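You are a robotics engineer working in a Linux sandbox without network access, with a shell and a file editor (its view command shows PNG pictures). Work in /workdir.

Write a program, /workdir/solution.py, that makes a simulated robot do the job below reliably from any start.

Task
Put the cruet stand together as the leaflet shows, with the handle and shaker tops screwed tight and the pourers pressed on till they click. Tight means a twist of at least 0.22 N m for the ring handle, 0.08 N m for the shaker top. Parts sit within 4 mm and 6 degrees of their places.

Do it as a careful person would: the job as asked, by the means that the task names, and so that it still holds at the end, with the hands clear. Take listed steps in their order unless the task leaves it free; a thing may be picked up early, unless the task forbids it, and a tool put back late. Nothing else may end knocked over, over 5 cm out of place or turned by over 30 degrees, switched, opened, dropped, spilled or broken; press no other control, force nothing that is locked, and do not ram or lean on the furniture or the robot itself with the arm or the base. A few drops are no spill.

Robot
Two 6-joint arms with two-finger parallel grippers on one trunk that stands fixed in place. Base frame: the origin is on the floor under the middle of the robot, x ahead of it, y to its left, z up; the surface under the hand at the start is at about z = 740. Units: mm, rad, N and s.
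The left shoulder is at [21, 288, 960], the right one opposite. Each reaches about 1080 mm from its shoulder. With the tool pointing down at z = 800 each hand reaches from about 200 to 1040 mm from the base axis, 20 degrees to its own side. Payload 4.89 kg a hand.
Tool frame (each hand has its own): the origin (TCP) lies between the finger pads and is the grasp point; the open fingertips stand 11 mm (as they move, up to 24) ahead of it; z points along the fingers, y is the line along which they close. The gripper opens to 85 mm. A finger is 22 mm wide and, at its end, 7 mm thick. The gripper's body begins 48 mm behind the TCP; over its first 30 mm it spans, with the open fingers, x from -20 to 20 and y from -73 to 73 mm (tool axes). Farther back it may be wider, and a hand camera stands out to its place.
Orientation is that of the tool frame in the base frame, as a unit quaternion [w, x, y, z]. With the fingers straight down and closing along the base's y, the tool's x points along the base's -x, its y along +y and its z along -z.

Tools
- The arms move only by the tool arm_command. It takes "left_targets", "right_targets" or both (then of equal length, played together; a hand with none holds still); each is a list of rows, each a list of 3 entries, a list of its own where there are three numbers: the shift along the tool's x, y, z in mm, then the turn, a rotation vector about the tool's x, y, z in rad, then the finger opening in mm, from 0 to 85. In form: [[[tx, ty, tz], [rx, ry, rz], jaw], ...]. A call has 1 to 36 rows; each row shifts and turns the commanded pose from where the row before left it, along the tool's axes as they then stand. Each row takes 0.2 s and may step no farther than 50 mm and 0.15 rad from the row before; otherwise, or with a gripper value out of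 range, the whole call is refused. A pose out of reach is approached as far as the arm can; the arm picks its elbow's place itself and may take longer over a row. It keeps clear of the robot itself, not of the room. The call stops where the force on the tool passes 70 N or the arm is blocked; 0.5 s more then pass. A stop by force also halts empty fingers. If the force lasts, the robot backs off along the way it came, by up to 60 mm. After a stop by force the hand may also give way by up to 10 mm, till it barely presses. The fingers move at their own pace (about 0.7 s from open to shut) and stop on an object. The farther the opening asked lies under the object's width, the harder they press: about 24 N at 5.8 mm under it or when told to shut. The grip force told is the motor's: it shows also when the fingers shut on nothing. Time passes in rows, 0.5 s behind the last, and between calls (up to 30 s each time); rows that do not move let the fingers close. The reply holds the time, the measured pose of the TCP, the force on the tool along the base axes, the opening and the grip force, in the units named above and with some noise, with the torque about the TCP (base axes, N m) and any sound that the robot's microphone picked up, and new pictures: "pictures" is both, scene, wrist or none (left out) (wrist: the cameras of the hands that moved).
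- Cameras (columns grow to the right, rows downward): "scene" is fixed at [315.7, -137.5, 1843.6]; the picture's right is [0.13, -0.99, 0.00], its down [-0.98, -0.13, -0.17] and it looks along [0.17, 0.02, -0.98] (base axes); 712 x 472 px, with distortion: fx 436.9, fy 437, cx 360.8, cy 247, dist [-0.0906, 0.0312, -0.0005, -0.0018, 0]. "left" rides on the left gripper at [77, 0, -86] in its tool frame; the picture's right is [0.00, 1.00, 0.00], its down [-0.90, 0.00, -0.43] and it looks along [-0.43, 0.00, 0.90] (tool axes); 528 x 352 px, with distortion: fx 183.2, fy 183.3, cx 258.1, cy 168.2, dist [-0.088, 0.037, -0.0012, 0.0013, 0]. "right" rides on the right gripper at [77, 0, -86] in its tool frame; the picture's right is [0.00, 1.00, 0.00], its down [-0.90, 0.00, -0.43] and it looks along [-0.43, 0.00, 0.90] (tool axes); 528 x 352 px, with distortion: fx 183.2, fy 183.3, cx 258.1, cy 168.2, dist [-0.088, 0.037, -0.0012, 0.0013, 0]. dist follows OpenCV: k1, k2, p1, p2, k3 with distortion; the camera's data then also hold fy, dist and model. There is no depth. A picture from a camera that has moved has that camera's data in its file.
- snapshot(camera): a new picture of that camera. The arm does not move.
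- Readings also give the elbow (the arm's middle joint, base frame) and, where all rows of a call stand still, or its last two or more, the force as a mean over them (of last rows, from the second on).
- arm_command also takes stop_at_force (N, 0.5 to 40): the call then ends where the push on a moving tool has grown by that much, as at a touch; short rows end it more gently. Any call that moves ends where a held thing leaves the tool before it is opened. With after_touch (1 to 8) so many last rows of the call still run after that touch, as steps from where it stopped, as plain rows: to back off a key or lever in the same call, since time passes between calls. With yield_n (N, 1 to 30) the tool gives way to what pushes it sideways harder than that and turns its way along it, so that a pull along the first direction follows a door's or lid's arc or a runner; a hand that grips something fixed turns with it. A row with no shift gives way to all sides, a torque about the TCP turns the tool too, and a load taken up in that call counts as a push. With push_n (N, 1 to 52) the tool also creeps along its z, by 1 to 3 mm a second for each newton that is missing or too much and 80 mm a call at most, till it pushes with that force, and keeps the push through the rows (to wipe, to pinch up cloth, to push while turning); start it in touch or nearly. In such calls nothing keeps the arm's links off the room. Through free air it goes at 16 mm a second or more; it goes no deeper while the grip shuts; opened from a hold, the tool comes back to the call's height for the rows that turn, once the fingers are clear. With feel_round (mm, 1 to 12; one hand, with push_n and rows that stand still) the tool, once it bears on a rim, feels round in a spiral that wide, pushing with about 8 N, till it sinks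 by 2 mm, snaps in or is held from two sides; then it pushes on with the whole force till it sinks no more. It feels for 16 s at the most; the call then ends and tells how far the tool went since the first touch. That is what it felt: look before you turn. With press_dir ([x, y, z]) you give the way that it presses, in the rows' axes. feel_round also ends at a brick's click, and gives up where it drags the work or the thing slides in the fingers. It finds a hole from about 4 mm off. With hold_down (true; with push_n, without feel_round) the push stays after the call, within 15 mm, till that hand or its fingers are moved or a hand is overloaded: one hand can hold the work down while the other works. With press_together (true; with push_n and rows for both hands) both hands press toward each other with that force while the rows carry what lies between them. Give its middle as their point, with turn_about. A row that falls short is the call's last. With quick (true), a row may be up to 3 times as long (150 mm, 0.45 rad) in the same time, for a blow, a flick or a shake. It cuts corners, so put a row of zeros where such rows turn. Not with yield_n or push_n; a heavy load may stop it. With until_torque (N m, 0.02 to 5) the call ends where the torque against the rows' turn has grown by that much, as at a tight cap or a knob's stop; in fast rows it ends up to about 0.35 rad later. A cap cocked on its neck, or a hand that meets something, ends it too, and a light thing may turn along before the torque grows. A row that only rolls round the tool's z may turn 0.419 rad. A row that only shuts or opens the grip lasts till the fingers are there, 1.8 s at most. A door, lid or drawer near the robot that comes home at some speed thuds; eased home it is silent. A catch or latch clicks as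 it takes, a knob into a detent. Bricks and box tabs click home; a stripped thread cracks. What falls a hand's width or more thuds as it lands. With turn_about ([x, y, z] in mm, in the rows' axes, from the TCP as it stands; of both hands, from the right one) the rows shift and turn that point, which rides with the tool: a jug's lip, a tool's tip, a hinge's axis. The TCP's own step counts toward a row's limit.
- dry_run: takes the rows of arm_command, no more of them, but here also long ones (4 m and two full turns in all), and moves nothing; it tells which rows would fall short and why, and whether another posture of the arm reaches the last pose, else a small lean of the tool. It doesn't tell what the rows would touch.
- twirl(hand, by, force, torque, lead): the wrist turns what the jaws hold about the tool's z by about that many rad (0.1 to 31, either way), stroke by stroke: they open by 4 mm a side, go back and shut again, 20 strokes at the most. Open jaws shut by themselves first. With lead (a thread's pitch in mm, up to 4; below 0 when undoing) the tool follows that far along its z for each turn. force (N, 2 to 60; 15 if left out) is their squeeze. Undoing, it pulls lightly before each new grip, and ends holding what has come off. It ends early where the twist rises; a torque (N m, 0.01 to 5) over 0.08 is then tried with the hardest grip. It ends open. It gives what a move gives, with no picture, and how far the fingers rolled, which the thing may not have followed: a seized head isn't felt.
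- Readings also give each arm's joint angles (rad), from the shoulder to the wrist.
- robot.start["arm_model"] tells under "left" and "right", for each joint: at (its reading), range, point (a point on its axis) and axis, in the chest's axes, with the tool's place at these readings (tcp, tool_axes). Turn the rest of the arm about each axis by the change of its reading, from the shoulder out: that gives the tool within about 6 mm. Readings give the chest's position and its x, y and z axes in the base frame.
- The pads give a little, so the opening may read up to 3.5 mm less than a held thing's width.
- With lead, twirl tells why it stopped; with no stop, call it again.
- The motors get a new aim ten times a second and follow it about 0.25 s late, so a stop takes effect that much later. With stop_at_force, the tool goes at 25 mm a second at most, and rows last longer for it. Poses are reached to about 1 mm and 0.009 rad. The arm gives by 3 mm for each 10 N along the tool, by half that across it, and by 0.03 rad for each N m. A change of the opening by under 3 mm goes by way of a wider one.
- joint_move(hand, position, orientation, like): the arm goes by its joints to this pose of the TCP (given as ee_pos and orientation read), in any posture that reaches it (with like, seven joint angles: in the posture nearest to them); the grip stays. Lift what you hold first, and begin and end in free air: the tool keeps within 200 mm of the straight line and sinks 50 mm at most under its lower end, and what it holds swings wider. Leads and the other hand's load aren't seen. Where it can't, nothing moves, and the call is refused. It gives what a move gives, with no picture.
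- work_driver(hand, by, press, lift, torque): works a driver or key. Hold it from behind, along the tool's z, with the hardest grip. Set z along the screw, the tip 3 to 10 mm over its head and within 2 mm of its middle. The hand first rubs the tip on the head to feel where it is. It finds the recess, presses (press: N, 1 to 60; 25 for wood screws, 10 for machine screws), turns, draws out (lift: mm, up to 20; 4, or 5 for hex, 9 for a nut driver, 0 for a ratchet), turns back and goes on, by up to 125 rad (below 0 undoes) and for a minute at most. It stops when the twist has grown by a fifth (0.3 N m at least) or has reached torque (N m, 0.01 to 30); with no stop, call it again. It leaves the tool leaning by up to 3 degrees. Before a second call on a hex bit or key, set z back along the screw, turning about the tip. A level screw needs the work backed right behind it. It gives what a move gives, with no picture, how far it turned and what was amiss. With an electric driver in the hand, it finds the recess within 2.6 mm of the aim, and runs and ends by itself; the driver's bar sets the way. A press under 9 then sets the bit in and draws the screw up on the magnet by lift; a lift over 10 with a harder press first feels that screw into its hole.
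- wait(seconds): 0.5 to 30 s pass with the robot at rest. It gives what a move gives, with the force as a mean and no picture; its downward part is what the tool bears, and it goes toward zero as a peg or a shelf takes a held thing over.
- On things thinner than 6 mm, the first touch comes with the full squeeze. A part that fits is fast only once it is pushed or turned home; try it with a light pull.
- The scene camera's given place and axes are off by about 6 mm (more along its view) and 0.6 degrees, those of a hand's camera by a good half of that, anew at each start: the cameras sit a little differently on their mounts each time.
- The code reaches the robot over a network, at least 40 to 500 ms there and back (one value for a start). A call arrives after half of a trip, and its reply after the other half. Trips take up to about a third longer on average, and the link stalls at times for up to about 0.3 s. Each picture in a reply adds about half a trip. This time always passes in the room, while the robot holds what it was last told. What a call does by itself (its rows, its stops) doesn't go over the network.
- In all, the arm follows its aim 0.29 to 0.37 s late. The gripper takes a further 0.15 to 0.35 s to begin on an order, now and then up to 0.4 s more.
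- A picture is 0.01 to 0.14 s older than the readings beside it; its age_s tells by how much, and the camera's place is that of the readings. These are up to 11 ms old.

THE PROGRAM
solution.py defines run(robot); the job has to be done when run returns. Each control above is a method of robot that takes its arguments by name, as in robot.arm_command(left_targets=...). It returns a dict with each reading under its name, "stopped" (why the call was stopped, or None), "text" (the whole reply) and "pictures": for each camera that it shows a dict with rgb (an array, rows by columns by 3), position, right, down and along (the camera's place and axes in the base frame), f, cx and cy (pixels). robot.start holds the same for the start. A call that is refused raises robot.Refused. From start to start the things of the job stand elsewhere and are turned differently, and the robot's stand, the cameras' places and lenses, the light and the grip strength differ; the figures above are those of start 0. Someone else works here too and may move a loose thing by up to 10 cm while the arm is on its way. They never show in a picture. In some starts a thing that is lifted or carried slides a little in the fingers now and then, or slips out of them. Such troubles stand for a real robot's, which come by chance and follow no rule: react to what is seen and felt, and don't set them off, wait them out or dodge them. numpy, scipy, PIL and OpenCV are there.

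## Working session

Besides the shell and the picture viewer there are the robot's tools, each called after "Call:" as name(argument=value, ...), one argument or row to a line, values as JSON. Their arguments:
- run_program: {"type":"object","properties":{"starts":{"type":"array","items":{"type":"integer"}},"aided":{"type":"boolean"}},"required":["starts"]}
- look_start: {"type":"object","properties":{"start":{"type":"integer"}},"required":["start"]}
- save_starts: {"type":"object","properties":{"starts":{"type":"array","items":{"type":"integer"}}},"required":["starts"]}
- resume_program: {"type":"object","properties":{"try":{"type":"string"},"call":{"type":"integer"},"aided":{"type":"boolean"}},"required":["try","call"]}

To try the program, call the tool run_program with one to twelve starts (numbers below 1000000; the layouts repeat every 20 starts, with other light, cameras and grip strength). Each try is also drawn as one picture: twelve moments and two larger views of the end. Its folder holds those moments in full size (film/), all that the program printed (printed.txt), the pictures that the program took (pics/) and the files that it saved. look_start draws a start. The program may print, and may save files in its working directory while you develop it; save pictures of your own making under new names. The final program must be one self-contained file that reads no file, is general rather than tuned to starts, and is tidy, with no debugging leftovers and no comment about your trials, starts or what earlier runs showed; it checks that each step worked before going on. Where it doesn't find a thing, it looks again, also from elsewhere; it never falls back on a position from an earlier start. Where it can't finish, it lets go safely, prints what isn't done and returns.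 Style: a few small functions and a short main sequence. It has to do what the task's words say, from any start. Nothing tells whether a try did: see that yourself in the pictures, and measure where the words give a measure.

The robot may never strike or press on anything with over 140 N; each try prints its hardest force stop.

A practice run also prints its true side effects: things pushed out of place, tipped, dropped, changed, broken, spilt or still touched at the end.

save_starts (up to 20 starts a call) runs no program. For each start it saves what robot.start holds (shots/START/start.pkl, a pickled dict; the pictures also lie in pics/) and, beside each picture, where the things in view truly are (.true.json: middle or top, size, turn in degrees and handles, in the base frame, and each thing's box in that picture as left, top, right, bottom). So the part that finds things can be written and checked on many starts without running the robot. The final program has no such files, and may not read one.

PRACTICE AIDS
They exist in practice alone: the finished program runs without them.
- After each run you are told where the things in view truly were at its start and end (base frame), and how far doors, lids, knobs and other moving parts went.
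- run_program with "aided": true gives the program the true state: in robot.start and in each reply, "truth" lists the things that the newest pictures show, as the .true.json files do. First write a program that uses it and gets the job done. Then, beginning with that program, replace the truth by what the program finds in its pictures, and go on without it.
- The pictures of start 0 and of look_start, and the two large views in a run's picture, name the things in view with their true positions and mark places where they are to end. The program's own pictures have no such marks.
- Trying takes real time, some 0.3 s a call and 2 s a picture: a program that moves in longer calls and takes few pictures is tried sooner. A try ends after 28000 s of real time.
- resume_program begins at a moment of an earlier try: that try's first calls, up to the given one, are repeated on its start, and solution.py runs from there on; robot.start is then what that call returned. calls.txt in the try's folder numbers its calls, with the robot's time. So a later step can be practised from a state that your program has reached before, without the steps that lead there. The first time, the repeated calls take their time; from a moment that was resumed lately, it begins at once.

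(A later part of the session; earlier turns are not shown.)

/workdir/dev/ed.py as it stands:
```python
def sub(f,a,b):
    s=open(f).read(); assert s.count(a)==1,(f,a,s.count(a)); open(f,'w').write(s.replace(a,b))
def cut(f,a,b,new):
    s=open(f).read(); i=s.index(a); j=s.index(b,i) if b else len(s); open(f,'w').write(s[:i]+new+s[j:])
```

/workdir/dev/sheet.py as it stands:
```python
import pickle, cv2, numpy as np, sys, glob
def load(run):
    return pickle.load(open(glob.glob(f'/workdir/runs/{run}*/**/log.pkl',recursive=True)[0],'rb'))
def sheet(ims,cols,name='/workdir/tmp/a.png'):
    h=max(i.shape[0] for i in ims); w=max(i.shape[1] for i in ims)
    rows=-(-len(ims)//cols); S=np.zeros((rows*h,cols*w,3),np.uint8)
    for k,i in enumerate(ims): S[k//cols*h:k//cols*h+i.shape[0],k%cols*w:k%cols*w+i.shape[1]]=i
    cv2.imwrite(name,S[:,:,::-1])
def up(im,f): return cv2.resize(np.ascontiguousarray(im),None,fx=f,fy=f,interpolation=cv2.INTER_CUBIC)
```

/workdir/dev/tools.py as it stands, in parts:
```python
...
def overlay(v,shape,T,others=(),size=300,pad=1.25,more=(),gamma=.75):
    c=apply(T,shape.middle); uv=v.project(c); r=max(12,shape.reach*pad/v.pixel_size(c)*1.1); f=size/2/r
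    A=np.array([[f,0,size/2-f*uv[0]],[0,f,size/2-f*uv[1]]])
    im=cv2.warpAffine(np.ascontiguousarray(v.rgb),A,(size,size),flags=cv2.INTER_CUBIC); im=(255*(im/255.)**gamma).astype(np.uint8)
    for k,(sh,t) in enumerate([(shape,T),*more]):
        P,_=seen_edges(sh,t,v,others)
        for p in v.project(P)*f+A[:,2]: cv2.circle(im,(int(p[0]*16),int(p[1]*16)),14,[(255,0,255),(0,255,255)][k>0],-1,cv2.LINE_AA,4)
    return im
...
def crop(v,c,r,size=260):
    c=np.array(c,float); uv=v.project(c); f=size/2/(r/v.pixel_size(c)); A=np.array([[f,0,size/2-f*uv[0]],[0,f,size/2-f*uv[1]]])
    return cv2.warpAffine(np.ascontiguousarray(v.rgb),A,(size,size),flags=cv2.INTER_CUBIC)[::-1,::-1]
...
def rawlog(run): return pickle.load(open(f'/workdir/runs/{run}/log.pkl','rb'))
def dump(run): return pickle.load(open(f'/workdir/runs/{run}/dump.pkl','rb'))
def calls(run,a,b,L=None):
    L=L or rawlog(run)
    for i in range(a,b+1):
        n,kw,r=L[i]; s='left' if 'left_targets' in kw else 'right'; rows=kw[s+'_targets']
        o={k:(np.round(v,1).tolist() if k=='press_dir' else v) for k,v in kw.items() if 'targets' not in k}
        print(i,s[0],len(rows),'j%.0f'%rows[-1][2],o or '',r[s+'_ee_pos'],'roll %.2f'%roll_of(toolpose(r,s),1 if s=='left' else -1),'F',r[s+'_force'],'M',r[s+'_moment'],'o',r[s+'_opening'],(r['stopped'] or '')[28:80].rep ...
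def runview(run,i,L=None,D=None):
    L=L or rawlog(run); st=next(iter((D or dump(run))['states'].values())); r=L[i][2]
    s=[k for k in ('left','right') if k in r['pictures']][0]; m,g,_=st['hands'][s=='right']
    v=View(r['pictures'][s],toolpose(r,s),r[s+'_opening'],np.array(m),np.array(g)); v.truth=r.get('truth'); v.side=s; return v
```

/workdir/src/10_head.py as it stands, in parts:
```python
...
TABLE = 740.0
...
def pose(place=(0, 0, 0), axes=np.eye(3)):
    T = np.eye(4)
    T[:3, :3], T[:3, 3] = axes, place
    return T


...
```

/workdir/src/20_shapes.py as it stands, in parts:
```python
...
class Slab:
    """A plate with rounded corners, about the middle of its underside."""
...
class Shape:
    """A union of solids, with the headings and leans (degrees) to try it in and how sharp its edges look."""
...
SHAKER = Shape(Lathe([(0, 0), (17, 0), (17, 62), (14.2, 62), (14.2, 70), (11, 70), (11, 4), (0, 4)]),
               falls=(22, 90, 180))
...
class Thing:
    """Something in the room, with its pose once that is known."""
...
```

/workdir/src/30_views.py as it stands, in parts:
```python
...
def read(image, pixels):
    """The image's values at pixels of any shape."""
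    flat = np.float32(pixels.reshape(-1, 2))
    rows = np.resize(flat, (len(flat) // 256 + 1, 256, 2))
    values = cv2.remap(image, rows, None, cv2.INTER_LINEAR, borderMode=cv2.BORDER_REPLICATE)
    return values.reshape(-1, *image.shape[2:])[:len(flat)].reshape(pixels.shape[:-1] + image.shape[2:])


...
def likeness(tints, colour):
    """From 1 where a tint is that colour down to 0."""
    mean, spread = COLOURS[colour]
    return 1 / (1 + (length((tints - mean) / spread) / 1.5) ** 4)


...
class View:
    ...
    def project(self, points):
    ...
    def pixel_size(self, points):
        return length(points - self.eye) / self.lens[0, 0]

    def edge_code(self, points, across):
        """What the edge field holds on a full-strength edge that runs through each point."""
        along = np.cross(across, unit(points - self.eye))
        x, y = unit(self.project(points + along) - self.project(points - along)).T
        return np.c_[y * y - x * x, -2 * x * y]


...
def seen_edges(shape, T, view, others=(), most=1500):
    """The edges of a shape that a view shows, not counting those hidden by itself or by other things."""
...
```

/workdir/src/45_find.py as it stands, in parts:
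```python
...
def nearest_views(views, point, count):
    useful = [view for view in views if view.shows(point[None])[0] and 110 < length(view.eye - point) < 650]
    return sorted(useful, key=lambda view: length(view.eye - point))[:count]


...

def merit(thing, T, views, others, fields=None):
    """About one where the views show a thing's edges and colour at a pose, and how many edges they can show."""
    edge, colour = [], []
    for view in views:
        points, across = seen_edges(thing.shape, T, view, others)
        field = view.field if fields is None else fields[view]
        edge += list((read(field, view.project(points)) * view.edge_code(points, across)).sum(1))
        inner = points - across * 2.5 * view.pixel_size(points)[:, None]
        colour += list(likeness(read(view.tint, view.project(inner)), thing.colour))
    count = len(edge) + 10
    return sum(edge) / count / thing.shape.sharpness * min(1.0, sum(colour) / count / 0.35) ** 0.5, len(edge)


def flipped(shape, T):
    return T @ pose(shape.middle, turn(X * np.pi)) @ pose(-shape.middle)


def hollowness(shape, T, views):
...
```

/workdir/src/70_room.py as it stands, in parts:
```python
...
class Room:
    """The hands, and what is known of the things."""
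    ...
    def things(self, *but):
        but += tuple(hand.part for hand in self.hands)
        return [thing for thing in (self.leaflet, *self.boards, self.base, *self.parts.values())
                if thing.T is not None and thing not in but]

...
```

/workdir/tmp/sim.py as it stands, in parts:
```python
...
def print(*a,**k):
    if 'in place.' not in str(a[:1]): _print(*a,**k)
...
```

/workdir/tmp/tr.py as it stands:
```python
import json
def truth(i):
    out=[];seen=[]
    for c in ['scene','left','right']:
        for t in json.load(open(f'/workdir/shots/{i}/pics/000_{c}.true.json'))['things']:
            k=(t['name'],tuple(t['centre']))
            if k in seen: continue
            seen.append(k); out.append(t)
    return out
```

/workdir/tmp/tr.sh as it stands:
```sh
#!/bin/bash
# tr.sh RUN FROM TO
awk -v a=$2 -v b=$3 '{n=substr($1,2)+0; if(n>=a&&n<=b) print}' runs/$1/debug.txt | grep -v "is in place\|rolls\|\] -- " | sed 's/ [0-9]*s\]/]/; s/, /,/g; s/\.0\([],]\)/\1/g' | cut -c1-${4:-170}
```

Call:
run_program(
  starts=[1,4,8,9,10,18],
  aided=true,
)

```text
start 1: the program ran to its end; ended at 2428 s after 748 calls; force stops 0; side effects: none; picture: runs/020_start1/film.png
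truly, at the start (base frame, mm): marble cruet base middle [657.0, 113.0, 816.0], turned 167.0 degrees; ring gallery middle [576.0, 485.0, 754.0], turned 84.0 degrees; wooden stem middle [733.0, 298.0, 791.0], turned -87.0 degrees; cork coaster middle [560.0, 278.0, 753.0], turned -85.0 degrees; green oil cruet middle [393.0, -184.0, 791.0], turned 108.0 degrees; red vinegar cruet middle [626.0, -24.0, 800.0], turned -116.0 degrees; white salt shaker middle [669.0, -108.0, 784.0], turned 44.0 degrees; black pepper shaker middle [367.0, -55.0, 775.0], turned 124.0 degrees; yellow mustard pot middle [585.0, -133.0, 776.0], turned -71.0 degrees; blue pot liner middle [447.0, 132.0, 772.0], turned 101.0 degrees; yellow pot lid middle [704.0, -271.0, 759.0], turned 39.0 degrees; ring handle middle [504.0, 190.0, 768.0], turned 167.0 degrees; green pourer middle [862.0, -184.0, 760.0], turned 16.0 degrees; red pourer middle [722.0, -118.0, 769.0], turned -161.0 degrees; shaker top middle [451.0, 63.0, 747.0], turned 64.0 degrees; shaker top middle [480.0, -327.0, 747.0], turned 99.0 degrees
truly, at the end (base frame, mm): marble cruet base middle [657.0, 113.0, 816.0], turned 167.0 degrees; ring gallery middle [658.0, 114.0, 793.0], turned 167.0 degrees; wooden stem middle [652.0, 88.0, 840.0], turned -99.0 degrees; cork coaster middle [701.0, 78.0, 764.0], turned -127.0 degrees; green oil cruet middle [393.0, -184.0, 791.0], turned 108.0 degrees; cork coaster middle [601.0, 101.0, 764.0], turned 62.0 degrees; red vinegar cruet middle [626.0, -24.0, 800.0], turned -116.0 degrees; white salt shaker middle [669.0, -108.0, 784.0], turned 44.0 degrees; black pepper shaker middle [367.0, -55.0, 775.0], turned 124.0 degrees; yellow mustard pot middle [663.0, 141.0, 787.0], turned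 -111.0 degrees; blue pot liner middle [663.0, 140.0, 797.0], turned 163.0 degrees; yellow pot lid middle [663.0, 140.0, 835.0], turned 177.0 degrees; ring handle middle [651.0, 89.0, 911.0], turned -71.0 degrees; green pourer middle [862.0, -184.0, 760.0], turned 16.0 degrees; red pourer middle [722.0, -118.0, 769.0], turned -161.0 degrees; shaker top middle [451.0, 63.0, 747.0], turned 64.0 degrees
[50] The left coaster is not where it was seen; looking for it.
[281] Standing the lid on a free spot.
[326] The salt shaker is not where it was seen; looking for it.
[359] Trouble: the salt shaker is not to be found.
[394] Trouble: the salt shaker is not to be found.
[429] Trouble: the salt shaker is not to be found.
[464] Trouble: the salt shaker is not to be found.
[499] Trouble: the salt shaker is not to be found.
[534] Trouble: the salt shaker is not to be found.
[569] Trouble: the salt shaker is not to be found.
[604] Trouble: the salt shaker is not to be found.
[639] Trouble: the salt shaker is not to be found.
[674] Trouble: the salt shaker is not to be found.
[709] Trouble: the salt shaker is not to be found.
[744] Trouble: the salt shaker is not to be found.
[744] Giving up: the salt shaker could not be put in place. Not done: salt shaker, pepper shaker, salt top, pepper top, green cruet, red cruet, green pourer, red pourer
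[748] real 2612 s, cpu 630 s, 749 calls

start 4: the program ran to its end; ended at 3143 s after 946 calls; force stops 0; side effects: none; picture: runs/020_start4/film.png
truly, at the start (base frame, mm): marble cruet base middle [625.0, 5.0, 816.0], turned -95.0 degrees; ring gallery middle [532.0, 315.0, 754.0], turned 165.0 degrees; wooden stem middle [731.0, 189.0, 791.0], turned -84.0 degrees; cork coaster middle [756.0, 33.0, 744.0], turned 82.0 degrees; green oil cruet middle [831.0, -451.0, 791.0], turned 140.0 degrees; cork coaster middle [684.0, 376.0, 753.0], turned -176.0 degrees; red vinegar cruet middle [879.0, -318.0, 763.0], turned 94.0 degrees; white salt shaker middle [444.0, -108.0, 775.0], turned -134.0 degrees; black pepper shaker middle [413.0, -266.0, 775.0], turned -117.0 degrees; yellow mustard pot middle [767.0, -76.0, 767.0], turned 130.0 degrees; blue pot liner middle [665.0, -353.0, 781.0], turned 137.0 degrees; yellow pot lid middle [502.0, -428.0, 754.0], turned 166.0 degrees; ring handle middle [416.0, 76.0, 768.0], turned 22.0 degrees; green pourer middle [554.0, -197.0, 769.0], turned 43.0 degrees; red pourer middle [774.0, -211.0, 769.0], turned -105.0 degrees; shaker top middle [360.0, -127.0, 747.0], turned 165.0 degrees
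truly, at the end (base frame, mm): marble cruet base middle [625.0, 5.0, 816.0], turned -95.0 degrees; ring gallery middle [623.0, 5.0, 793.0], turned 86.0 degrees; wooden stem middle [650.0, 4.0, 840.0], turned -90.0 degrees; cork coaster middle [642.0, -57.0, 767.0], turned 53.0 degrees; green oil cruet middle [652.0, 58.0, 821.0], turned 97.0 degrees; cork coaster middle [659.0, 46.0, 767.0], turned 168.0 degrees; red vinegar cruet middle [879.0, -318.0, 763.0], turned 94.0 degrees; white salt shaker middle [604.0, 73.0, 795.0], turned 94.0 degrees; black pepper shaker middle [593.0, -59.0, 795.0], turned -30.0 degrees; yellow mustard pot middle [596.0, 7.0, 787.0], turned 170.0 degrees; blue pot liner middle [596.0, 7.0, 797.0], turned -76.0 degrees; yellow pot lid middle [595.0, 6.0, 835.0], turned -34.0 degrees; ring handle middle [650.0, 3.0, 911.0], turned 102.0 degrees; green pourer middle [554.0, -197.0, 769.0], turned 43.0 degrees; red pourer middle [774.0, -211.0, 769.0], turned -105.0 degrees; shaker top middle [593.0, -59.0, 830.0], turned 65.0 degrees
[132] The gallery has slid in the fingers.
[133] Trouble: the left hand was stopped: stopped in row 5 (left hand): the held thing left the tool; the commanded pose is now the measured one.
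[313] Trouble: the right hand was stopped: stopped in row 1 (right hand): the held thing left the tool; the commanded pose is now the measured one.
[556] Trouble: the right hand was stopped: stopped in row 7 (right hand): the held thing left the tool; the commanded pose is now the measured one.
[582] The green cruet has slid in the fingers.
[592] Trouble: the green cruet is not seen in its place.
[627] Trouble: the green cruet is not to be found.
[662] Trouble: the green cruet is not to be found.
[697] Trouble: the green cruet is not to be found.
[732] Trouble: the green cruet is not to be found.
[767] Trouble: the green cruet is not to be found.
[802] Trouble: the green cruet is not to be found.
[837] Trouble: the green cruet is not to be found.
[872] Trouble: the green cruet is not to be found.
[907] Trouble: the green cruet is not to be found.
[942] Trouble: the green cruet is not to be found.
[942] Giving up: the green cruet could not be put in place. Not done: green cruet, red cruet, green pourer, red pourer
[946] real 3745 s, cpu 965 s, 947 calls

start 8: the program ran to its end; ended at 1075 s after 342 calls; force stops 0; side effects: none; picture: runs/020_start8/film.png
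truly, at the start (base frame, mm): marble cruet base middle [638.0, 9.0, 816.0], turned -90.0 degrees; ring gallery middle [652.0, 365.0, 754.0], turned -76.0 degrees; wooden stem middle [772.0, 194.0, 791.0], turned -84.0 degrees; cork coaster middle [468.0, 24.0, 744.0], turned 70.0 degrees; green oil cruet middle [600.0, -256.0, 800.0], turned 156.0 degrees; cork coaster middle [629.0, 211.0, 753.0], turned -178.0 degrees; red vinegar cruet middle [802.0, -346.0, 800.0], turned -123.0 degrees; white salt shaker middle [461.0, -98.0, 775.0], turned 27.0 degrees; black pepper shaker middle [726.0, -182.0, 784.0], turned -137.0 degrees; yellow mustard pot middle [753.0, -13.0, 767.0], turned 103.0 degrees; blue pot liner middle [701.0, -315.0, 781.0], turned -94.0 degrees; yellow pot lid middle [398.0, -291.0, 754.0], turned -9.0 degrees; ring handle middle [799.0, -110.0, 768.0], turned 168.0 degrees; green pourer middle [541.0, 24.0, 760.0], turned 62.0 degrees; red pourer middle [792.0, -424.0, 760.0], turned 86.0 degrees; shaker top middle [515.0, -353.0, 752.0], turned 175.0 degrees
truly, at the end (base frame, mm): marble cruet base middle [638.0, 9.0, 816.0], turned -90.0 degrees; ring gallery middle [636.0, 9.0, 793.0], turned -90.0 degrees; wooden stem middle [662.0, 9.0, 840.0], turned -69.0 degrees; cork coaster middle [662.0, -44.0, 764.0], turned 40.0 degrees; green oil cruet middle [600.0, -256.0, 800.0], turned 156.0 degrees; cork coaster middle [662.0, 61.0, 764.0], turned 137.0 degrees; red vinegar cruet middle [802.0, -346.0, 800.0], turned -123.0 degrees; white salt shaker middle [461.0, -98.0, 775.0], turned 27.0 degrees; black pepper shaker middle [726.0, -182.0, 784.0], turned -137.0 degrees; yellow mustard pot middle [753.0, -13.0, 767.0], turned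 103.0 degrees; blue pot liner middle [701.0, -315.0, 781.0], turned -94.0 degrees; yellow pot lid middle [398.0, -291.0, 754.0], turned -9.0 degrees; ring handle middle [799.0, -110.0, 768.0], turned 168.0 degrees; green pourer middle [541.0, 24.0, 760.0], turned 62.0 degrees; red pourer middle [792.0, -424.0, 760.0], turned 86.0 degrees; shaker top middle [515.0, -353.0, 752.0], turned 175.0 degrees
[120] Trouble: the left hand was stopped: stopped in row 11 (left hand): the held thing left the tool; the commanded pose is now the measured one.
[178] Laying the ring handle on a free spot.
[187] The ring handle is not where it was seen; looking for it.
[193] Standing the ring handle on a free spot.
[206] Trouble: the fingers closed to 36 mm on the ring handle.
[215] Laying the ring handle on a free spot.
[228] Trouble: the fingers closed to 35 mm on the ring handle.
[237] Standing the ring handle on a free spot.
[250] Trouble: the fingers closed to 34 mm on the ring handle.
[259] Laying the ring handle on a free spot.
[270] Trouble: the fingers closed to 36 mm on the ring handle.
[279] Standing the ring handle on a free spot.
[287] The ring handle is not where it was seen; looking for it.
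[293] Trouble: no hand can get at the ring handle.
[302] Trouble: no hand can get at the ring handle.
[311] Trouble: no hand can get at the ring handle.
[320] Trouble: no hand can get at the ring handle.
[329] Trouble: no hand can get at the ring handle.
[338] Trouble: no hand can get at the ring handle.
[338] Giving up: the ring handle could not be put in place. Not done: ring handle, pot, liner, lid, salt shaker, pepper shaker, salt top, pepper top, green cruet, red cruet, green pourer, red pourer
[342] real 1242 s, cpu 294 s, 343 calls

start 9: the program ran to its end; ended at 927 s after 322 calls; force stops 0; side effects: none; picture: runs/020_start9/film.png
truly, at the start (base frame, mm): marble cruet base middle [504.0, -5.0, 816.0], turned -86.0 degrees; ring gallery middle [534.0, 401.0, 754.0], turned 35.0 degrees; wooden stem middle [723.0, 223.0, 791.0], turned -88.0 degrees; cork coaster middle [381.0, 190.0, 744.0], turned -30.0 degrees; green oil cruet middle [705.0, -140.0, 800.0], turned 103.0 degrees; cork coaster middle [689.0, -24.0, 744.0], turned 37.0 degrees; red vinegar cruet middle [827.0, -277.0, 764.0], turned 88.0 degrees; white salt shaker middle [708.0, -406.0, 775.0], turned 8.0 degrees; black pepper shaker middle [438.0, -221.0, 775.0], turned 59.0 degrees; yellow mustard pot middle [633.0, -239.0, 776.0], turned 101.0 degrees; blue pot liner middle [426.0, -159.0, 756.0], turned -91.0 degrees; yellow pot lid middle [393.0, -325.0, 754.0], turned 174.0 degrees; ring handle middle [679.0, 106.0, 768.0], turned -55.0 degrees; green pourer middle [527.0, -248.0, 769.0], turned -157.0 degrees; red pourer middle [578.0, -331.0, 769.0], turned -33.0 degrees; shaker top middle [554.0, -424.0, 747.0], turned 113.0 degrees
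truly, at the end (base frame, mm): marble cruet base middle [505.0, -4.0, 816.0], turned -85.0 degrees; ring gallery middle [503.0, -4.0, 793.0], turned -85.0 degrees; wooden stem middle [528.0, -1.0, 840.0], turned -113.0 degrees; cork coaster middle [524.0, 51.0, 764.0], turned -40.0 degrees; green oil cruet middle [705.0, -140.0, 800.0], turned 103.0 degrees; cork coaster middle [533.0, -53.0, 764.0], turned 12.0 degrees; red vinegar cruet middle [827.0, -277.0, 764.0], turned 88.0 degrees; white salt shaker middle [708.0, -406.0, 775.0], turned 8.0 degrees; black pepper shaker middle [438.0, -221.0, 775.0], turned 59.0 degrees; yellow mustard pot middle [633.0, -239.0, 776.0], turned 101.0 degrees; blue pot liner middle [426.0, -159.0, 756.0], turned -91.0 degrees; yellow pot lid middle [393.0, -325.0, 754.0], turned 174.0 degrees; ring handle middle [529.0, -1.0, 911.0], turned 112.0 degrees; green pourer middle [527.0, -248.0, 769.0], turned -157.0 degrees; red pourer middle [578.0, -331.0, 769.0], turned -33.0 degrees; shaker top middle [554.0, -424.0, 747.0], turned 113.0 degrees
[99] The gallery has slid in the fingers.
[185] Trouble: the fingers closed to 9 mm instead of 6.
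[197] Trouble: the fingers closed to 41 mm instead of 6.
[209] Trouble: the fingers closed to 41 mm instead of 6.
[221] Trouble: the fingers closed to 41 mm instead of 6.
[233] Trouble: the fingers closed to 41 mm instead of 6.
[245] Trouble: the fingers closed to 41 mm instead of 6.
[257] Trouble: the fingers closed to 41 mm instead of 6.
[269] Trouble: the fingers closed to 41 mm instead of 6.
[281] Trouble: the fingers closed to 41 mm instead of 6.
[293] Trouble: the fingers closed to 41 mm instead of 6.
[305] Trouble: the fingers closed to 41 mm instead of 6.
[318] Trouble: the fingers closed to 41 mm instead of 6.
[318] Giving up: the ring handle could not be put in place. Not done: ring handle, pot, liner, lid, salt shaker, pepper shaker, salt top, pepper top, green cruet, red cruet, green pourer, red pourer
[322] real 1154 s, cpu 205 s, 323 calls

start 10: the program ran to its end; ended at 985 s after 323 calls; force stops 0; side effects: none; picture: runs/020_start10/film.png
truly, at the start (base frame, mm): marble cruet base middle [736.0, 150.0, 816.0], turned -90.0 degrees; ring gallery middle [784.0, 448.0, 754.0], turned -21.0 degrees; wooden stem middle [865.0, 340.0, 791.0], turned -87.0 degrees; cork coaster middle [853.0, 282.0, 749.0], turned 61.0 degrees; green oil cruet middle [555.0, -46.0, 791.0], turned -97.0 degrees; cork coaster middle [610.0, 393.0, 751.0], turned 115.0 degrees; red vinegar cruet middle [885.0, -11.0, 800.0], turned -166.0 degrees; white salt shaker middle [541.0, -176.0, 775.0], turned -65.0 degrees; black pepper shaker middle [755.0, -72.0, 784.0], turned -178.0 degrees; yellow mustard pot middle [929.0, -126.0, 771.0], turned 177.0 degrees; blue pot liner middle [642.0, -311.0, 772.0], turned -146.0 degrees; yellow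 pot lid middle [864.0, 77.0, 754.0], turned 36.0 degrees; ring handle middle [851.0, 170.0, 768.0], turned 118.0 degrees; green pourer middle [572.0, 181.0, 760.0], turned -150.0 degrees; red pourer middle [635.0, 212.0, 760.0], turned 179.0 degrees; shaker top middle [626.0, -247.0, 747.0], turned 77.0 degrees
truly, at the end (base frame, mm): marble cruet base middle [736.0, 150.0, 816.0], turned -90.0 degrees; ring gallery middle [734.0, 150.0, 793.0], turned -90.0 degrees; wooden stem middle [760.0, 149.0, 840.0], turned -87.0 degrees; cork coaster middle [761.0, 97.0, 764.0], turned 93.0 degrees; green oil cruet middle [555.0, -46.0, 791.0], turned -97.0 degrees; cork coaster middle [760.0, 202.0, 765.0], turned 70.0 degrees; red vinegar cruet middle [885.0, -11.0, 800.0], turned -166.0 degrees; white salt shaker middle [541.0, -176.0, 775.0], turned -65.0 degrees; black pepper shaker middle [755.0, -72.0, 784.0], turned -178.0 degrees; yellow mustard pot middle [929.0, -126.0, 771.0], turned 177.0 degrees; blue pot liner middle [642.0, -311.0, 772.0], turned -146.0 degrees; yellow pot lid middle [501.0, 75.0, 754.0], turned 22.0 degrees; ring handle middle [824.0, 140.0, 748.0], turned 129.0 degrees; green pourer middle [572.0, 181.0, 760.0], turned -150.0 degrees; red pourer middle [635.0, 212.0, 760.0], turned 179.0 degrees; shaker top middle [626.0, -247.0, 747.0], turned 77.0 degrees
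[67] Standing the left coaster on a free spot.
[111] Standing the right coaster on a free spot.
[211] Trouble: the left hand was stopped: stopped in row 1 (left hand): the held thing left the tool; the commanded pose is now the measured one.
[220] Standing the lid on a free spot.
[238] Trouble: no hand can get at the ring handle.
[247] Trouble: no hand can get at the ring handle.
[256] Trouble: no hand can get at the ring handle.
[265] Trouble: no hand can get at the ring handle.
[274] Trouble: no hand can get at the ring handle.
[283] Trouble: no hand can get at the ring handle.
[292] Trouble: no hand can get at the ring handle.
[301] Trouble: no hand can get at the ring handle.
[310] Trouble: no hand can get at the ring handle.
[319] Trouble: no hand can get at the ring handle.
[319] Giving up: the ring handle could not be put in place. Not done: ring handle, pot, liner, lid, salt shaker, pepper shaker, salt top, pepper top, green cruet, red cruet, green pourer, red pourer
[323] real 1125 s, cpu 226 s, 324 calls

start 18: the program ran to its end; ended at 881 s after 267 calls; force stops 0; side effects: none; picture: runs/020_start18/film.png
truly, at the start (base frame, mm): marble cruet base middle [754.0, 150.0, 816.0], turned -91.0 degrees; ring gallery middle [709.0, 589.0, 752.0], turned 148.0 degrees; wooden stem middle [865.0, 390.0, 791.0], turned -80.0 degrees; cork coaster middle [601.0, 87.0, 744.0], turned 78.0 degrees; green oil cruet middle [904.0, -171.0, 800.0], turned -176.0 degrees; cork coaster middle [880.0, 190.0, 744.0], turned 158.0 degrees; red vinegar cruet middle [866.0, -95.0, 800.0], turned -90.0 degrees; white salt shaker middle [862.0, 86.0, 775.0], turned 155.0 degrees; black pepper shaker middle [761.0, -63.0, 784.0], turned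 -170.0 degrees; yellow mustard pot middle [871.0, -259.0, 767.0], turned -143.0 degrees; blue pot liner middle [628.0, 199.0, 772.0], turned -121.0 degrees; yellow pot lid middle [797.0, -258.0, 754.0], turned 168.0 degrees; ring handle middle [589.0, 286.0, 748.0], turned -39.0 degrees; green pourer middle [460.0, 76.0, 760.0], turned 147.0 degrees; red pourer middle [568.0, -299.0, 760.0], turned 132.0 degrees; shaker top middle [764.0, -127.0, 756.0], turned -65.0 degrees
truly, at the end (base frame, mm): marble cruet base middle [754.0, 150.0, 816.0], turned -91.0 degrees; ring gallery middle [752.0, 150.0, 793.0], turned -92.0 degrees; wooden stem middle [779.0, 149.0, 840.0], turned -95.0 degrees; cork coaster middle [779.0, 202.0, 764.0], turned 47.0 degrees; green oil cruet middle [904.0, -171.0, 800.0], turned -176.0 degrees; cork coaster middle [777.0, 97.0, 764.0], turned 127.0 degrees; red vinegar cruet middle [866.0, -95.0, 800.0], turned -90.0 degrees; white salt shaker middle [862.0, 86.0, 775.0], turned 155.0 degrees; black pepper shaker middle [761.0, -63.0, 784.0], turned -170.0 degrees; yellow mustard pot middle [871.0, -259.0, 767.0], turned -143.0 degrees; blue pot liner middle [628.0, 199.0, 772.0], turned -121.0 degrees; yellow pot lid middle [797.0, -258.0, 754.0], turned 168.0 degrees; ring handle middle [589.0, 286.0, 748.0], turned -39.0 degrees; green pourer middle [460.0, 76.0, 760.0], turned 147.0 degrees; red pourer middle [568.0, -299.0, 760.0], turned 132.0 degrees; shaker top middle [764.0, -127.0, 756.0], turned -65.0 degrees
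[164] Trouble: no hand can get at the ring handle.
[173] Trouble: no hand can get at the ring handle.
[182] Trouble: no hand can get at the ring handle.
[191] Trouble: no hand can get at the ring handle.
[200] Trouble: no hand can get at the ring handle.
[209] Trouble: no hand can get at the ring handle.
[218] Trouble: no hand can get at the ring handle.
[227] Trouble: no hand can get at the ring handle.
[236] Trouble: no hand can get at the ring handle.
[245] Trouble: no hand can get at the ring handle.
[254] Trouble: no hand can get at the ring handle.
[263] Trouble: no hand can get at the ring handle.
[263] Giving up: the ring handle could not be put in place. Not done: ring handle, pot, liner, lid, salt shaker, pepper shaker, salt top, pepper top, green cruet, red cruet, green pourer, red pourer
[267] real 989 s, cpu 204 s, 268 calls
```

```bash
cd /workdir; head -3 runs/020_start1/debug.txt | cut -c1-900; tmp/tr.sh 020_start1 318 362 260; cat > tmp/e4.py <<'E'
exec(open('/workdir/dev/tools.py').read())
run='020_start1'; L=rawlog(run); D=dump(run); ims=[]
st=D['states'][max(k for k in D['states'] if k<327)]; T=np.array(st['T'][3+8]); print(T)
Tt=pose([669,-108,749])
for k in range(320,345):
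    if L[k][2]['pictures']:
        v=runview(run,k,L,D); ims.append(overlay(v,SHAKER,T,size=280,pad=1.5)); ims.append(crop(v,[669,-108,784],60,280)[::-1,::-1])
        th=Thing('s',SHAKER,'white'); p,a=seen_edges(SHAKER,Tt,v); 
        print(k,merit(th,Tt,[v],()),np.median(read(v.tint,v.project(p-a*2.5)),0),likeness(read(v.tint,v.project(p-a*2.5)),'white').mean(),v.side)
print([h[1] for h in st['hands']])
sheet(ims[:8],4)
E
python3 tmp/e4.py
```

```text
[41 84s]   find True [('base', ([657.0, 113.0, 816.0], 0)), ('board', ([629.0, 373.0, 744.0], 0)), ('board', ([617.0, -135.0, 744.0], 0)), ('left coaster', ([559.0, 278.0, 754.0], 0)), ('right coaster', ([342.0, 170.0, 744.0], 0)), ('gallery', ([576.0, 485.0, 754.0], 0)), ('stem', ([733.0, 298.0, 792.0], 0)), ('ring handle', ([504.0, 190.0, 768.0], 0)), ('pot', ([585.0, -134.0, 776.0], 0)), ('liner', ([447.0, 132.0, 772.0], 0)), ('lid', ([703.0, -271.0, 759.0], 14)), ('salt shaker', ([367.0, -55.0, 775.0], 0)), ('pepper shaker', ([668.0, -108.0, 784.0], 0)), ('salt top', ([451.0, 63.0, 747.0], 0)), ('pepper top', ([480.0, -327.0, 747.0], 0)), ('green cruet', ([393.0, -184.0, 791.0], 0)), ('red cruet', ([625.0, -24.0, 800.0], 0)), ('green pourer', ([862.0, -184.0, 760.0], 0)), ('red pourer', ([722.0, -118.0, 769.0], 0))]
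[41 84s] find cpu 83
[41 84s] -- left coaster 
[321]   confirm base True [657.1,112.7,816.5] lean 0.0 merit [[1,392],[1.02,385]] err [0.1,-0.3,0.5] tilt 0
[321]   stand lid off [0.2,1.3,-0]  err [0.3,0.5,0] tilt 0
[321] pick salt shaker [367.4,-55.3,775] lean 0 left tilt 0 w34/50
[326]   confirm salt shaker False [367.4,-55.3,775] lean 0.0 merit [[0.11,142],[0.17,141]] err [0.4,-0.3,0] tilt 0
[326] The salt shaker is not where it was seen; looking for it.
[333]   find False [('salt shaker',([367,-55,775],0))]
[359]   find False [('salt shaker',([367,-55,775],0))]
[359] find cpu 22
[359] Trouble: the salt shaker is not to be found.
[[  1.     0.     0.   367.38]
 [ -0.     1.    -0.   -55.28]
 [ -0.    -0.     1.   740.  ]
 [  0.     0.     0.     1.  ]]
321 (np.float32(0.82049423), 140) [0.02 0.08 5.11] 0.6465793540713415 left
323 (0.0, 0) [nan nan nan] nan left
326 (np.float32(0.8332888), 29) [0.01 0.1  5.32] 0.6583735738333766 left
329 (0.0, 0) [nan nan nan] nan right
331 (0.0, 0) [nan nan nan] nan right
333 (np.float32(1.0182685), 142) [0.04 0.08 5.25] 0.7326128911660099 right
336 (0.0, 0) [nan nan nan] nan left
338 (0.0, 0) [nan nan nan] nan left
340 (0.0, 0) [nan nan nan] nan left
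342 (0.0, 0) [nan nan nan] nan left
344 (np.float32(0.6889665), 129) [0.05 0.12 5.07] 0.5644567616996338 left
[[1.2483221476510067, 1.2166666666666666, 1.1566265060240963], [1.1772151898734178, 1.168, 1.1294117647058823]]
numpy/_core/fromnumeric.py:3860: RuntimeWarning: Mean of empty slice.
  return _methods._mean(a, axis=axis, dtype=dtype,
numpy/_core/_methods.py:136: RuntimeWarning: invalid value encountered in divide
  ret = um.true_divide(
/workdir/tmp/e4.py:9: RuntimeWarning: Mean of empty slice.
  print(k,merit(th,Tt,[v],()),np.median(read(v.tint,v.project(p-a*2.5)),0),likeness(read(v.tint,v.project(p-a*2.5)),'white').mean(),v.side)
numpy/_core/_methods.py:144: RuntimeWarning: invalid value encountered in scalar divide
  ret = ret.dtype.type(ret / rcount)
```

View /workdir/tmp/a.png

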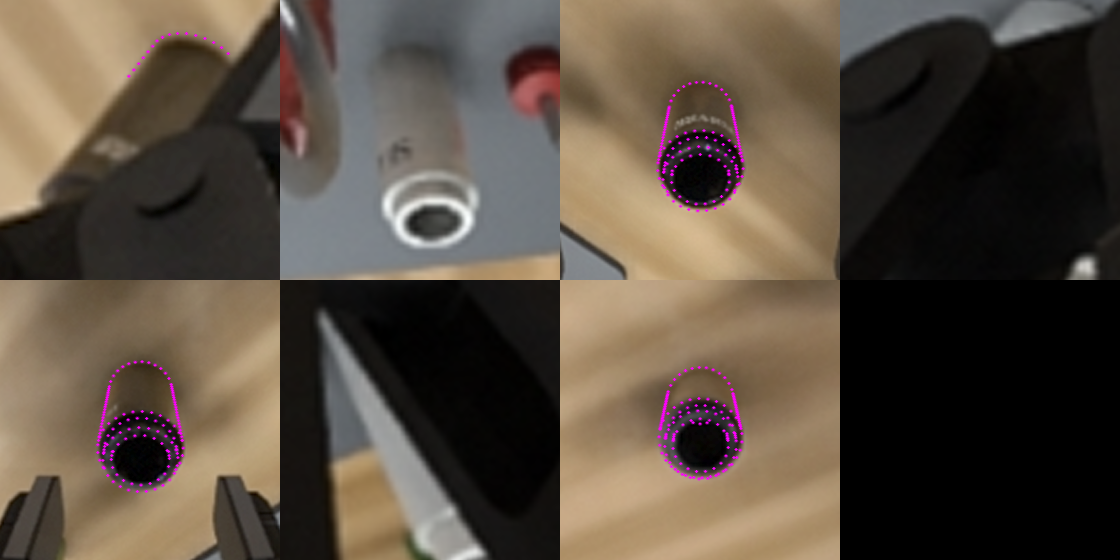

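```bash
cd /workdir; cat >> dev/tools.py <<'E'
def runsurvey(run,L=None,D=None):
    L=L or rawlog(run); D=D or dump(run); n=min(D['states']); return [runview(run,k,L,D) for k in range(1,n+1) if L[k][2]['pictures']]
def stateroom(run,call=None,L=None,D=None):
    L=L or rawlog(run); D=D or dump(run); st=D['states'][max(k for k in D['states'] if k<=call) if call else min(D['states'])]
    room=Room(type('F',(),dict(start=L[0][2]))()); room.leaflet=Thing("leaflet", Shape(Slab((st['leaflet'][1], 320, 120), 1, (0, 145, -118))), T=np.array(st['leaflet'][0])); room.area=np.array(st['area'])
    middle, size = room.area.mean(0), room.area[1] - room.area[0]
    room.walls=[Thing("trunk", Shape(Slab((380, 380, 1600), 150)), T=np.eye(4)),Thing("table", Shape(Slab((*size + 10, 40))), "wood", pose([*middle, TABLE - 40])),
                       Thing("wall", Shape(Slab((2000, 200, 2000))), T=pose([800, room.area[1, 1] + 108, 0])),Thing("wall", Shape(Slab((200, 2000, 2000))), T=pose([room.area[1, 0] + 108, 0, 0]))]
    for t,T in zip((room.base,*room.boards,*room.parts.values()),st['T']): t.T=None if T is None else np.array(T)
    for p,s in zip(room.parts.values(),st['seated']): p.seated=s
    return room
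E
cat > tmp/e5.py <<'E'
exec(open('/workdir/dev/tools.py').read())
for run in sorted(glob.glob('runs/020_*')+glob.glob('runs/019_*')):
    run=run[5:]; L=rawlog(run); D=dump(run); V=runsurvey(run,L,D); room=stateroom(run,None,L,D); out=[]
    for name in ('salt shaker','pepper shaker'):
        p=room.parts[name]; vs=nearest_views(V,p.middle,5); tints=[]
        for v in vs:
            pts,a=seen_edges(p.shape,p.T,v,room.things(p)); tints+=list(read(v.tint,v.project(pts-a*2.5*v.pixel_size(pts)[:,None])))
        tints=np.array(tints)
        out.append((name[:4],[round(float(merit(Thing('',SHAKER,c),p.T,vs,room.things(p))[0]),2) for c in ('white','black')],[round(float(likeness(tints,c).mean()),2) for c in ('white','black')],np.median(tints,0)))
    print(run,*out)
E
python3 tmp/e5.py
```

```text
019_start0 ('salt', [1.01, 0.76], [0.67, 0.2], array([0.06, 0.13, 4.98], dtype=float32)) ('pepp', [0.37, 0.81], [0.08, 0.65], array([0.06, 0.16, 4.19], dtype=float32))
019_start3 ('salt', [0.94, 0.63], [0.81, 0.16], array([0.04, 0.1 , 5.14], dtype=float32)) ('pepp', [0.5, 1.12], [0.07, 0.54], array([0.1 , 0.15, 4.27], dtype=float32))
019_start9 ('salt', [1.08, 0.77], [0.59, 0.18], array([0.04, 0.09, 5.08], dtype=float32)) ('pepp', [0.48, 1.09], [0.07, 0.53], array([0.07, 0.1 , 4.25], dtype=float32))
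020_start1 ('salt', [0.92, 1.11], [0.21, 0.31], array([0.11, 0.19, 4.16], dtype=float32)) ('pepp', [1.03, 0.69], [0.58, 0.16], array([0.02, 0.06, 5.26], dtype=float32))
020_start10 ('salt', [0.97, 0.61], [0.71, 0.14], array([0.05, 0.09, 5.17], dtype=float32)) ('pepp', [0.43, 1.04], [0.06, 0.76], array([0.01, 0.01, 4.07], dtype=float32))
020_start18 ('salt', [1.0, 0.66], [0.81, 0.15], array([0.05, 0.14, 5.12], dtype=float32)) ('pepp', [0.47, 1.06], [0.07, 0.79], array([0.01, 0.02, 4.06], dtype=float32))
020_start4 ('salt', [1.16, 0.64], [0.65, 0.11], array([0.03, 0.08, 5.27], dtype=float32)) ('pepp', [0.82, 1.17], [0.17, 0.43], array([0.09, 0.14, 4.41], dtype=float32))
020_start8 ('salt', [1.09, 0.65], [0.72, 0.13], array([0.04, 0.08, 5.19], dtype=float32)) ('pepp', [0.37, 1.0], [0.05, 0.74], array([ 0.  , -0.  ,  4.01], dtype=float32))
020_start9 ('salt', [1.1, 0.79], [0.59, 0.18], array([0.04, 0.09, 5.09], dtype=float32)) ('pepp', [0.49, 1.09], [0.07, 0.54], array([0.08, 0.11, 4.26], dtype=float32))
```

```bash
cd /workdir; cat > tmp/ed1.py <<'E'
exec(open('dev/ed.py').read())
cut('src/45_find.py','def merit','def flipped','''def merit(thing, T, views, others, fields=None):
    """About one where the views show a thing's edges and colour at a pose, and how many edges they can show."""
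    edge, tints = [], [np.zeros((1, 3))]
    for view in views:
        points, across = seen_edges(thing.shape, T, view, others)
        field = view.field if fields is None else fields[view]
        edge += list((read(field, view.project(points)) * view.edge_code(points, across)).sum(1))
        tints.append(read(view.tint, view.project(points - across * 2.5 * view.pixel_size(points)[:, None])))
    count, tints = len(edge) + 10, np.vstack(tints)
    match = min(1.0, likeness(tints, thing.colour).sum() / count / 0.35) ** 0.5
    if thing.colour in ("white", "black"):
        lighter = (np.median(tints[:, 2]) - 4.7) * (1 if thing.colour == "white" else -1)
        match *= np.interp(lighter, [-0.25, 0.05], [0.3, 1])
    return sum(edge) / count / thing.shape.sharpness * match, len(edge)


''')
E
python3 tmp/ed1.py; python3 tmp/e5.py | cut -c1-200 | sed 's/array([^)]*)//g'; tmp/tr.sh 020_start9 135 200 200; python3 - <<'E'
exec(open('/workdir/dev/tools.py').read())
calls('020_start9',156,198)
E
```

```text
019_start0 ('salt', [1.01, 0.23], [0.67, 0.2], ) ('pepp', [0.11, 0.81], [0.08, 0.65], )
019_start3 ('salt', [0.94, 0.19], [0.81, 0.16], ) ('pepp', [0.15, 1.12], [0.07, 0.54], )
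019_start9 ('salt', [1.08, 0.23], [0.59, 0.18], ) ('pepp', [0.14, 1.09], [0.07, 0.53], )
020_start1 ('salt', [0.28, 1.11], [0.21, 0.31], ) ('pepp', [1.03, 0.21], [0.58, 0.16], )
020_start10 ('salt', [0.97, 0.18], [0.71, 0.14], ) ('pepp', [0.13, 1.04], [0.06, 0.76], )
020_start18 ('salt', [1.0, 0.2], [0.81, 0.15], ) ('pepp', [0.14, 1.06], [0.07, 0.79], )
020_start4 ('salt', [1.16, 0.19], [0.65, 0.11], ) ('pepp', [0.25, 1.17], [0.17, 0.43], )
020_start8 ('salt', [1.09, 0.2], [0.72, 0.13], ) ('pepp', [0.11, 1.0], [0.05, 0.74], )
020_start9 ('salt', [1.1, 0.24], [0.59, 0.18], ) ('pepp', [0.15, 1.09], [0.07, 0.54], )
[135]   confirm ring handle True [679.9,106.2,768] lean 0.0 merit [[0.95,102],[0.97,81]] err [0.9,0.2,-0] tilt 0
[140]   picked True opening 24.0
[144]   before err [0,-0.1,0.1] tilt 0 lean 0.5
[146]   lowered [0.5,0,0.1] F [-0.4,0.8,1]
[185] Trouble: the fingers closed to 9 mm instead of 6.
[192]   confirm base True [503.9,-5.4,816.5] lean 0.0 merit [[0.83,282],[0.86,315]] err [-0.1,-0.4,0.5] tilt 0
[197] Trouble: the fingers closed to 41 mm instead of 6.
156 l 2 j58  [528.0, -3.4, 931.4] roll 2.00 F [0.1, 0.7, 0.2] M [-0.01, -0.01, 0.03] o 58.0 
157 l 11 j58  [528.4, -3.4, 929.5] roll -1.15 F [0.0, 1.1, 0.8] M [-0.02, 0.01, 0.0] o 58.0 
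158 l 1 j58  [528.2, -3.4, 930.6] roll -1.15 F [0.3, -1.4, -0.3] M [0.0, -0.02, -0.02] o 58.0 
159 l 2 j8  [528.2, -3.4, 930.6] roll -1.15 F [-0.6, -0.4, 0.0] M [-0.04, -0.01, 0.02] o 8.8 
160 l 23 j8 {'until_torque': 0.12} [528.3, -3.2, 930.6] roll 2.01 F [-0.6, 0.4, 0.4] M [0.01, 0.02, 0.04] o 8.5 
161 l 2 j58  [528.3, -3.2, 930.6] roll 2.01 F [-0.2, -0.3, 0.3] M [0.0, -0.02, 0.01] o 58.0 
162 l 11 j58  [528.4, -3.2, 930.6] roll -1.14 F [-0.2, 0.8, 0.4] M [-0.02, -0.03, -0.02] o 58.0 
163 l 2 j8  [528.4, -3.2, 930.5] roll -1.14 F [0.0, 0.2, 0.1] M [-0.04, 0.01, 0.01] o 8.0 
164 l 23 j8 {'until_torque': 0.12} [528.3, -3.4, 930.7] roll 2.00 F [0.4, 0.3, 0.8] M [-0.02, -0.02, 0.04] o 8.4 
165 l 2 j58  [528.3, -3.3, 930.7] roll 2.00 F [-0.2, 0.7, 0.1] M [-0.01, 0.0, 0.01] o 58.5 
166 l 11 j58  [528.3, -3.3, 930.8] roll -1.14 F [0.7, -0.1, -0.6] M [-0.02, -0.01, -0.03] o 58.5 
167 l 2 j8  [528.3, -3.3, 930.8] roll -1.14 F [-0.2, 0.8, 0.1] M [-0.02, -0.02, 0.01] o 9.0 
168 l 23 j8 {'until_torque': 0.12} [528.3, -3.3, 930.9] roll 2.00 F [0.5, -0.3, -0.5] M [-0.03, 0.0, 0.05] o 8.3 
169 l 2 j58  [528.4, -3.3, 930.9] roll 2.01 F [0.4, -0.1, -0.3] M [-0.04, 0.01, -0.01] o 58.5 
170 l 11 j58  [528.0, -2.6, 930.8] roll -1.14 F [0.1, 0.0, 0.2] M [-0.02, -0.02, 0.0] o 58.5 
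171 l 2 j8  [528.3, -3.0, 930.8] roll -1.15 F [-0.6, -0.5, 0.4] M [-0.02, 0.01, 0.01] o 8.9 
172 l 23 j8 {'until_torque': 0.12} [528.4, -3.1, 930.9] roll 2.00 F [0.0, -0.4, 0.5] M [0.0, 0.01, 0.02] o 9.1 
173 l 2 j58  [528.4, -3.1, 931.0] roll 2.00 F [0.1, 0.2, -0.3] M [0.0, 0.03, -0.01] o 57.8 
174 l 11 j58  [528.5, -3.0, 930.9] roll -1.14 F [0.0, 0.1, 0.3] M [0.02, 0.01, -0.04] o 57.8 
175 l 2 j8  [528.5, -3.0, 930.9] roll -1.14 F [-0.6, -0.1, -0.4] M [-0.04, 0.0, 0.0] o 9.1 
176 l 23 j8 {'until_torque': 0.12} [528.4, -3.1, 930.5] roll 2.00 F [1.1, -0.7, -0.2] M [-0.02, 0.0, 0.05] o 9.1 
177 l 2 j58  [528.4, -3.1, 930.5] roll 2.00 F [0.0, -0.5, -0.6] M [0.0, -0.01, -0.03] o 58.0 
178 l 11 j58  [528.4, -3.1, 930.4] roll -1.14 F [-0.5, 0.8, 0.4] M [0.02, 0.02, -0.02] o 58.0 
179 l 2 j8  [528.4, -3.1, 930.5] roll -1.14 F [-0.5, 0.5, -0.8] M [0.01, -0.02, 0.03] o 8.1 
180 l 23 j8 {'until_torque': 0.12} [528.5, -3.0, 930.6] roll 2.00 F [0.5, -0.4, 0.2] M [-0.01, -0.02, 0.07] o 8.3 
181 l 2 j58  [528.5, -3.0, 930.6] roll 1.99 F [-0.9, -0.3, -0.1] M [0.0, 0.0, 0.01] o 57.8 
182 l 11 j58  [528.5, -3.0, 930.7] roll -1.14 F [0.3, 0.7, -0.4] M [-0.01, -0.01, 0.04] o 57.8 
183 l 2 j8  [528.5, -3.0, 930.7] roll -1.14 F [-1.0, -0.8, -0.1] M [-0.04, -0.01, 0.03] o 7.9 
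184 l 23 j8 {'until_torque': 0.12} [528.5, -3.1, 930.4] roll 0.81 F [0.3, 0.0, 0.3] M [0.0, 0.03, 0.07] o 9.2 ): the torque grew by the amount asked; the commande
185 l 2 j0  [528.5, -3.1, 930.4] roll 0.81 F [-0.4, -0.4, -0.3] M [0.0, 0.0, 0.07] o 9.2 
186 l 1 j0  [528.5, -3.1, 930.4] roll 0.81 F [-0.2, 0.8, 0.2] M [0.0, 0.02, 0.07] o 9.2 
187 l 2 j18  [528.5, -3.1, 930.4] roll 0.81 F [0.3, 0.2, 1.1] M [-0.05, -0.02, -0.01] o 19.0 
188 l 4 j18  [528.5, -3.2, 961.0] roll 0.81 F [-0.4, -0.2, 0.7] M [-0.01, 0.02, 0.02] o 19.0 
189 l 11 j85  [504.5, -5.2, 929.2] roll 1.50 F [-0.2, -0.8, -0.3] M [-0.03, 0.02, -0.02] o 85.0 
190 l 1 j85 {'pictures': 'wrist'} [504.5, -5.2, 929.1] roll 1.50 F [0.2, 0.5, 0.2] M [0.03, 0.0, 0.0] o 85.0 
191 l 29 j85  [503.5, -5.2, 930.7] roll -1.50 F [0.1, 0.6, -0.4] M [0.04, 0.0, 0.03] o 85.0 
192 l 1 j85 {'pictures': 'wrist'} [503.5, -5.2, 930.8] roll -1.49 F [-0.3, -0.3, 0.6] M [0.01, -0.03, 0.01] o 85.0 
193 l 2 j58  [504.9, -6.7, 931.4] roll -1.49 F [5.0, -4.9, 1.3] M [-0.1, -0.05, -0.01] o 59.8 
194 l 8 j58  [526.4, -1.5, 965.8] roll -1.14 F [-0.6, 0.1, 0.1] M [0.0, 0.03, 0.03] o 58.4 
195 l 1 j58  [527.3, -3.5, 965.7] roll -1.15 F [1.1, 0.2, 0.3] M [-0.01, -0.02, -0.01] o 58.4 
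196 l 9 j58 {'stop_at_force': 8} [528.7, -2.8, 930.8] roll -1.15 F [0.6, 0.7, -0.5] M [-0.04, -0.01, 0.03] o 58.4 
197 l 2 j0  [528.8, -2.8, 931.1] roll -1.15 F [0.3, -1.2, 0.2] M [0.01, -0.02, -0.02] o 40.8 
198 l 1 j0  [528.8, -2.8, 931.1] roll -1.15 F [-0.2, 0.4, -0.1] M [0.0, 0.01, -0.04] o 40.8 
```

```bash
cd /workdir; tmp/tr.sh 020_start4 100 175 200; tmp/tr.sh 020_start4 545 600 200
```

```text
[103]   picked True opening 52.4
[107]   before err [0.4,-0.5,0.2] tilt 0 lean 0.1
[111]   lowered [-0.6,-0.4,0.2] F [-0.4,-0.4,0.9]
[117]   confirm base True [625.1,4.9,816.5] lean 0.0 merit [[0.96,575],[0.95,582]] err [0.1,-0.1,0.5] tilt 0
[117]   stand right coaster off [0,-0.1,0]  err [0.9,-0,0.5] tilt 0
[117] pick gallery [531.9,315.9,758.3] lean 2 left tilt 6 w34/50
[121]   confirm gallery True [532.1,315.1,757.6] lean 2.6 merit [[1.01,877],[1.12,802]] err [0.1,0.1,3.6] tilt 0
[127]   picked True opening 34.7
[132]   before err [-0.6,0.1,3.2] tilt 3 lean 0.2
[132] The gallery has slid in the fingers.
[132]   held err [-0.1,-0,0.9] tilt 3 lean 2.1
[133] Trouble: the left hand was stopped: stopped in row 5 (left hand): the held thing left the tool; the commanded pose is now the measured one.
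[142]   find True [('gallery',([628,-56,780],2))]
[142] find cpu 42
[147]   confirm base True [625.2,5.1,816.5] lean 0.0 merit [[0.76,559],[0.71,541]] err [0.2,0.1,0.5] tilt 0
[147] pick gallery [627.8,-56.5,779.5] lean 2 right tilt 0 w34/50
[151]   confirm gallery True [627.7,-56.5,778] lean 0.0 merit [[1.15,858],[1.01,793]] err [-0.3,0.5,1] tilt 179
[156]   picked True opening 34.5
[160]   before err [0.3,-0.2,0.9] tilt 179 lean 0.2
[165]   lowered [-0.5,-0,1.1] F [-0.8,-0.7,-0.2]
[171]   confirm base True [625.2,5.2,816.5] lean 0.0 merit [[0.85,408],[0.74,395]] err [0.2,0.2,0.5] tilt 0
[171]   stand gallery off [-0,-0.5,0]  err [-0,0.4,0] tilt 180
[547]   confirm base True [625.5,4.7,816.5] lean 0.0 merit [[0.88,278],[0.84,304]] err [0.5,-0.3,0.5] tilt 0
[547] pick green cruet [832.8,-451.9,791] lean 0 right tilt 12 w46/62
[551]   confirm green cruet True [831.8,-451.5,791] lean 0.0 merit [[1.05,157],[0.93,163]] err [0.8,-0.5,0] tilt 0
[556] Trouble: the right hand was stopped: stopped in row 7 (right hand): the held thing left the tool; the commanded pose is now the measured one.
[565]   find True [('green cruet',([836,-456,791],0))]
[569]   confirm base True [625.1,4.6,816.5] lean 0.0 merit [[0.9,275],[0.82,293]] err [0.1,-0.4,0.5] tilt 0
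[569] pick green cruet [836,-456.1,791] lean 0 right tilt 25 w46/62
[573]   confirm green cruet True [836.2,-455.8,791] lean 0.0 merit [[1,153],[1.08,152]] err [0.2,0.2,0] tilt 0
[578]   picked True opening 45.2
[582]   before err [0.2,0.2,0.3] tilt 0 lean 0.4
[582] The green cruet has slid in the fingers.
[582]   held err [0.3,0.2,2.3] tilt 0 lean 0.9
[586]   lowered [-0.1,0.3,4.2] F [-0.1,1.4,1.3]
[592]   confirm base True [626.5,3,819.8] lean 1.8 merit [[0.77,247],[0.79,254]] err [1.5,-2,3.8] tilt 0
[592]   stand green cruet off [-0.7,-1,-0] amiss err [2.4,-4.7,2.8] tilt 6
[592] Trouble: the green cruet is not seen in its place.
```

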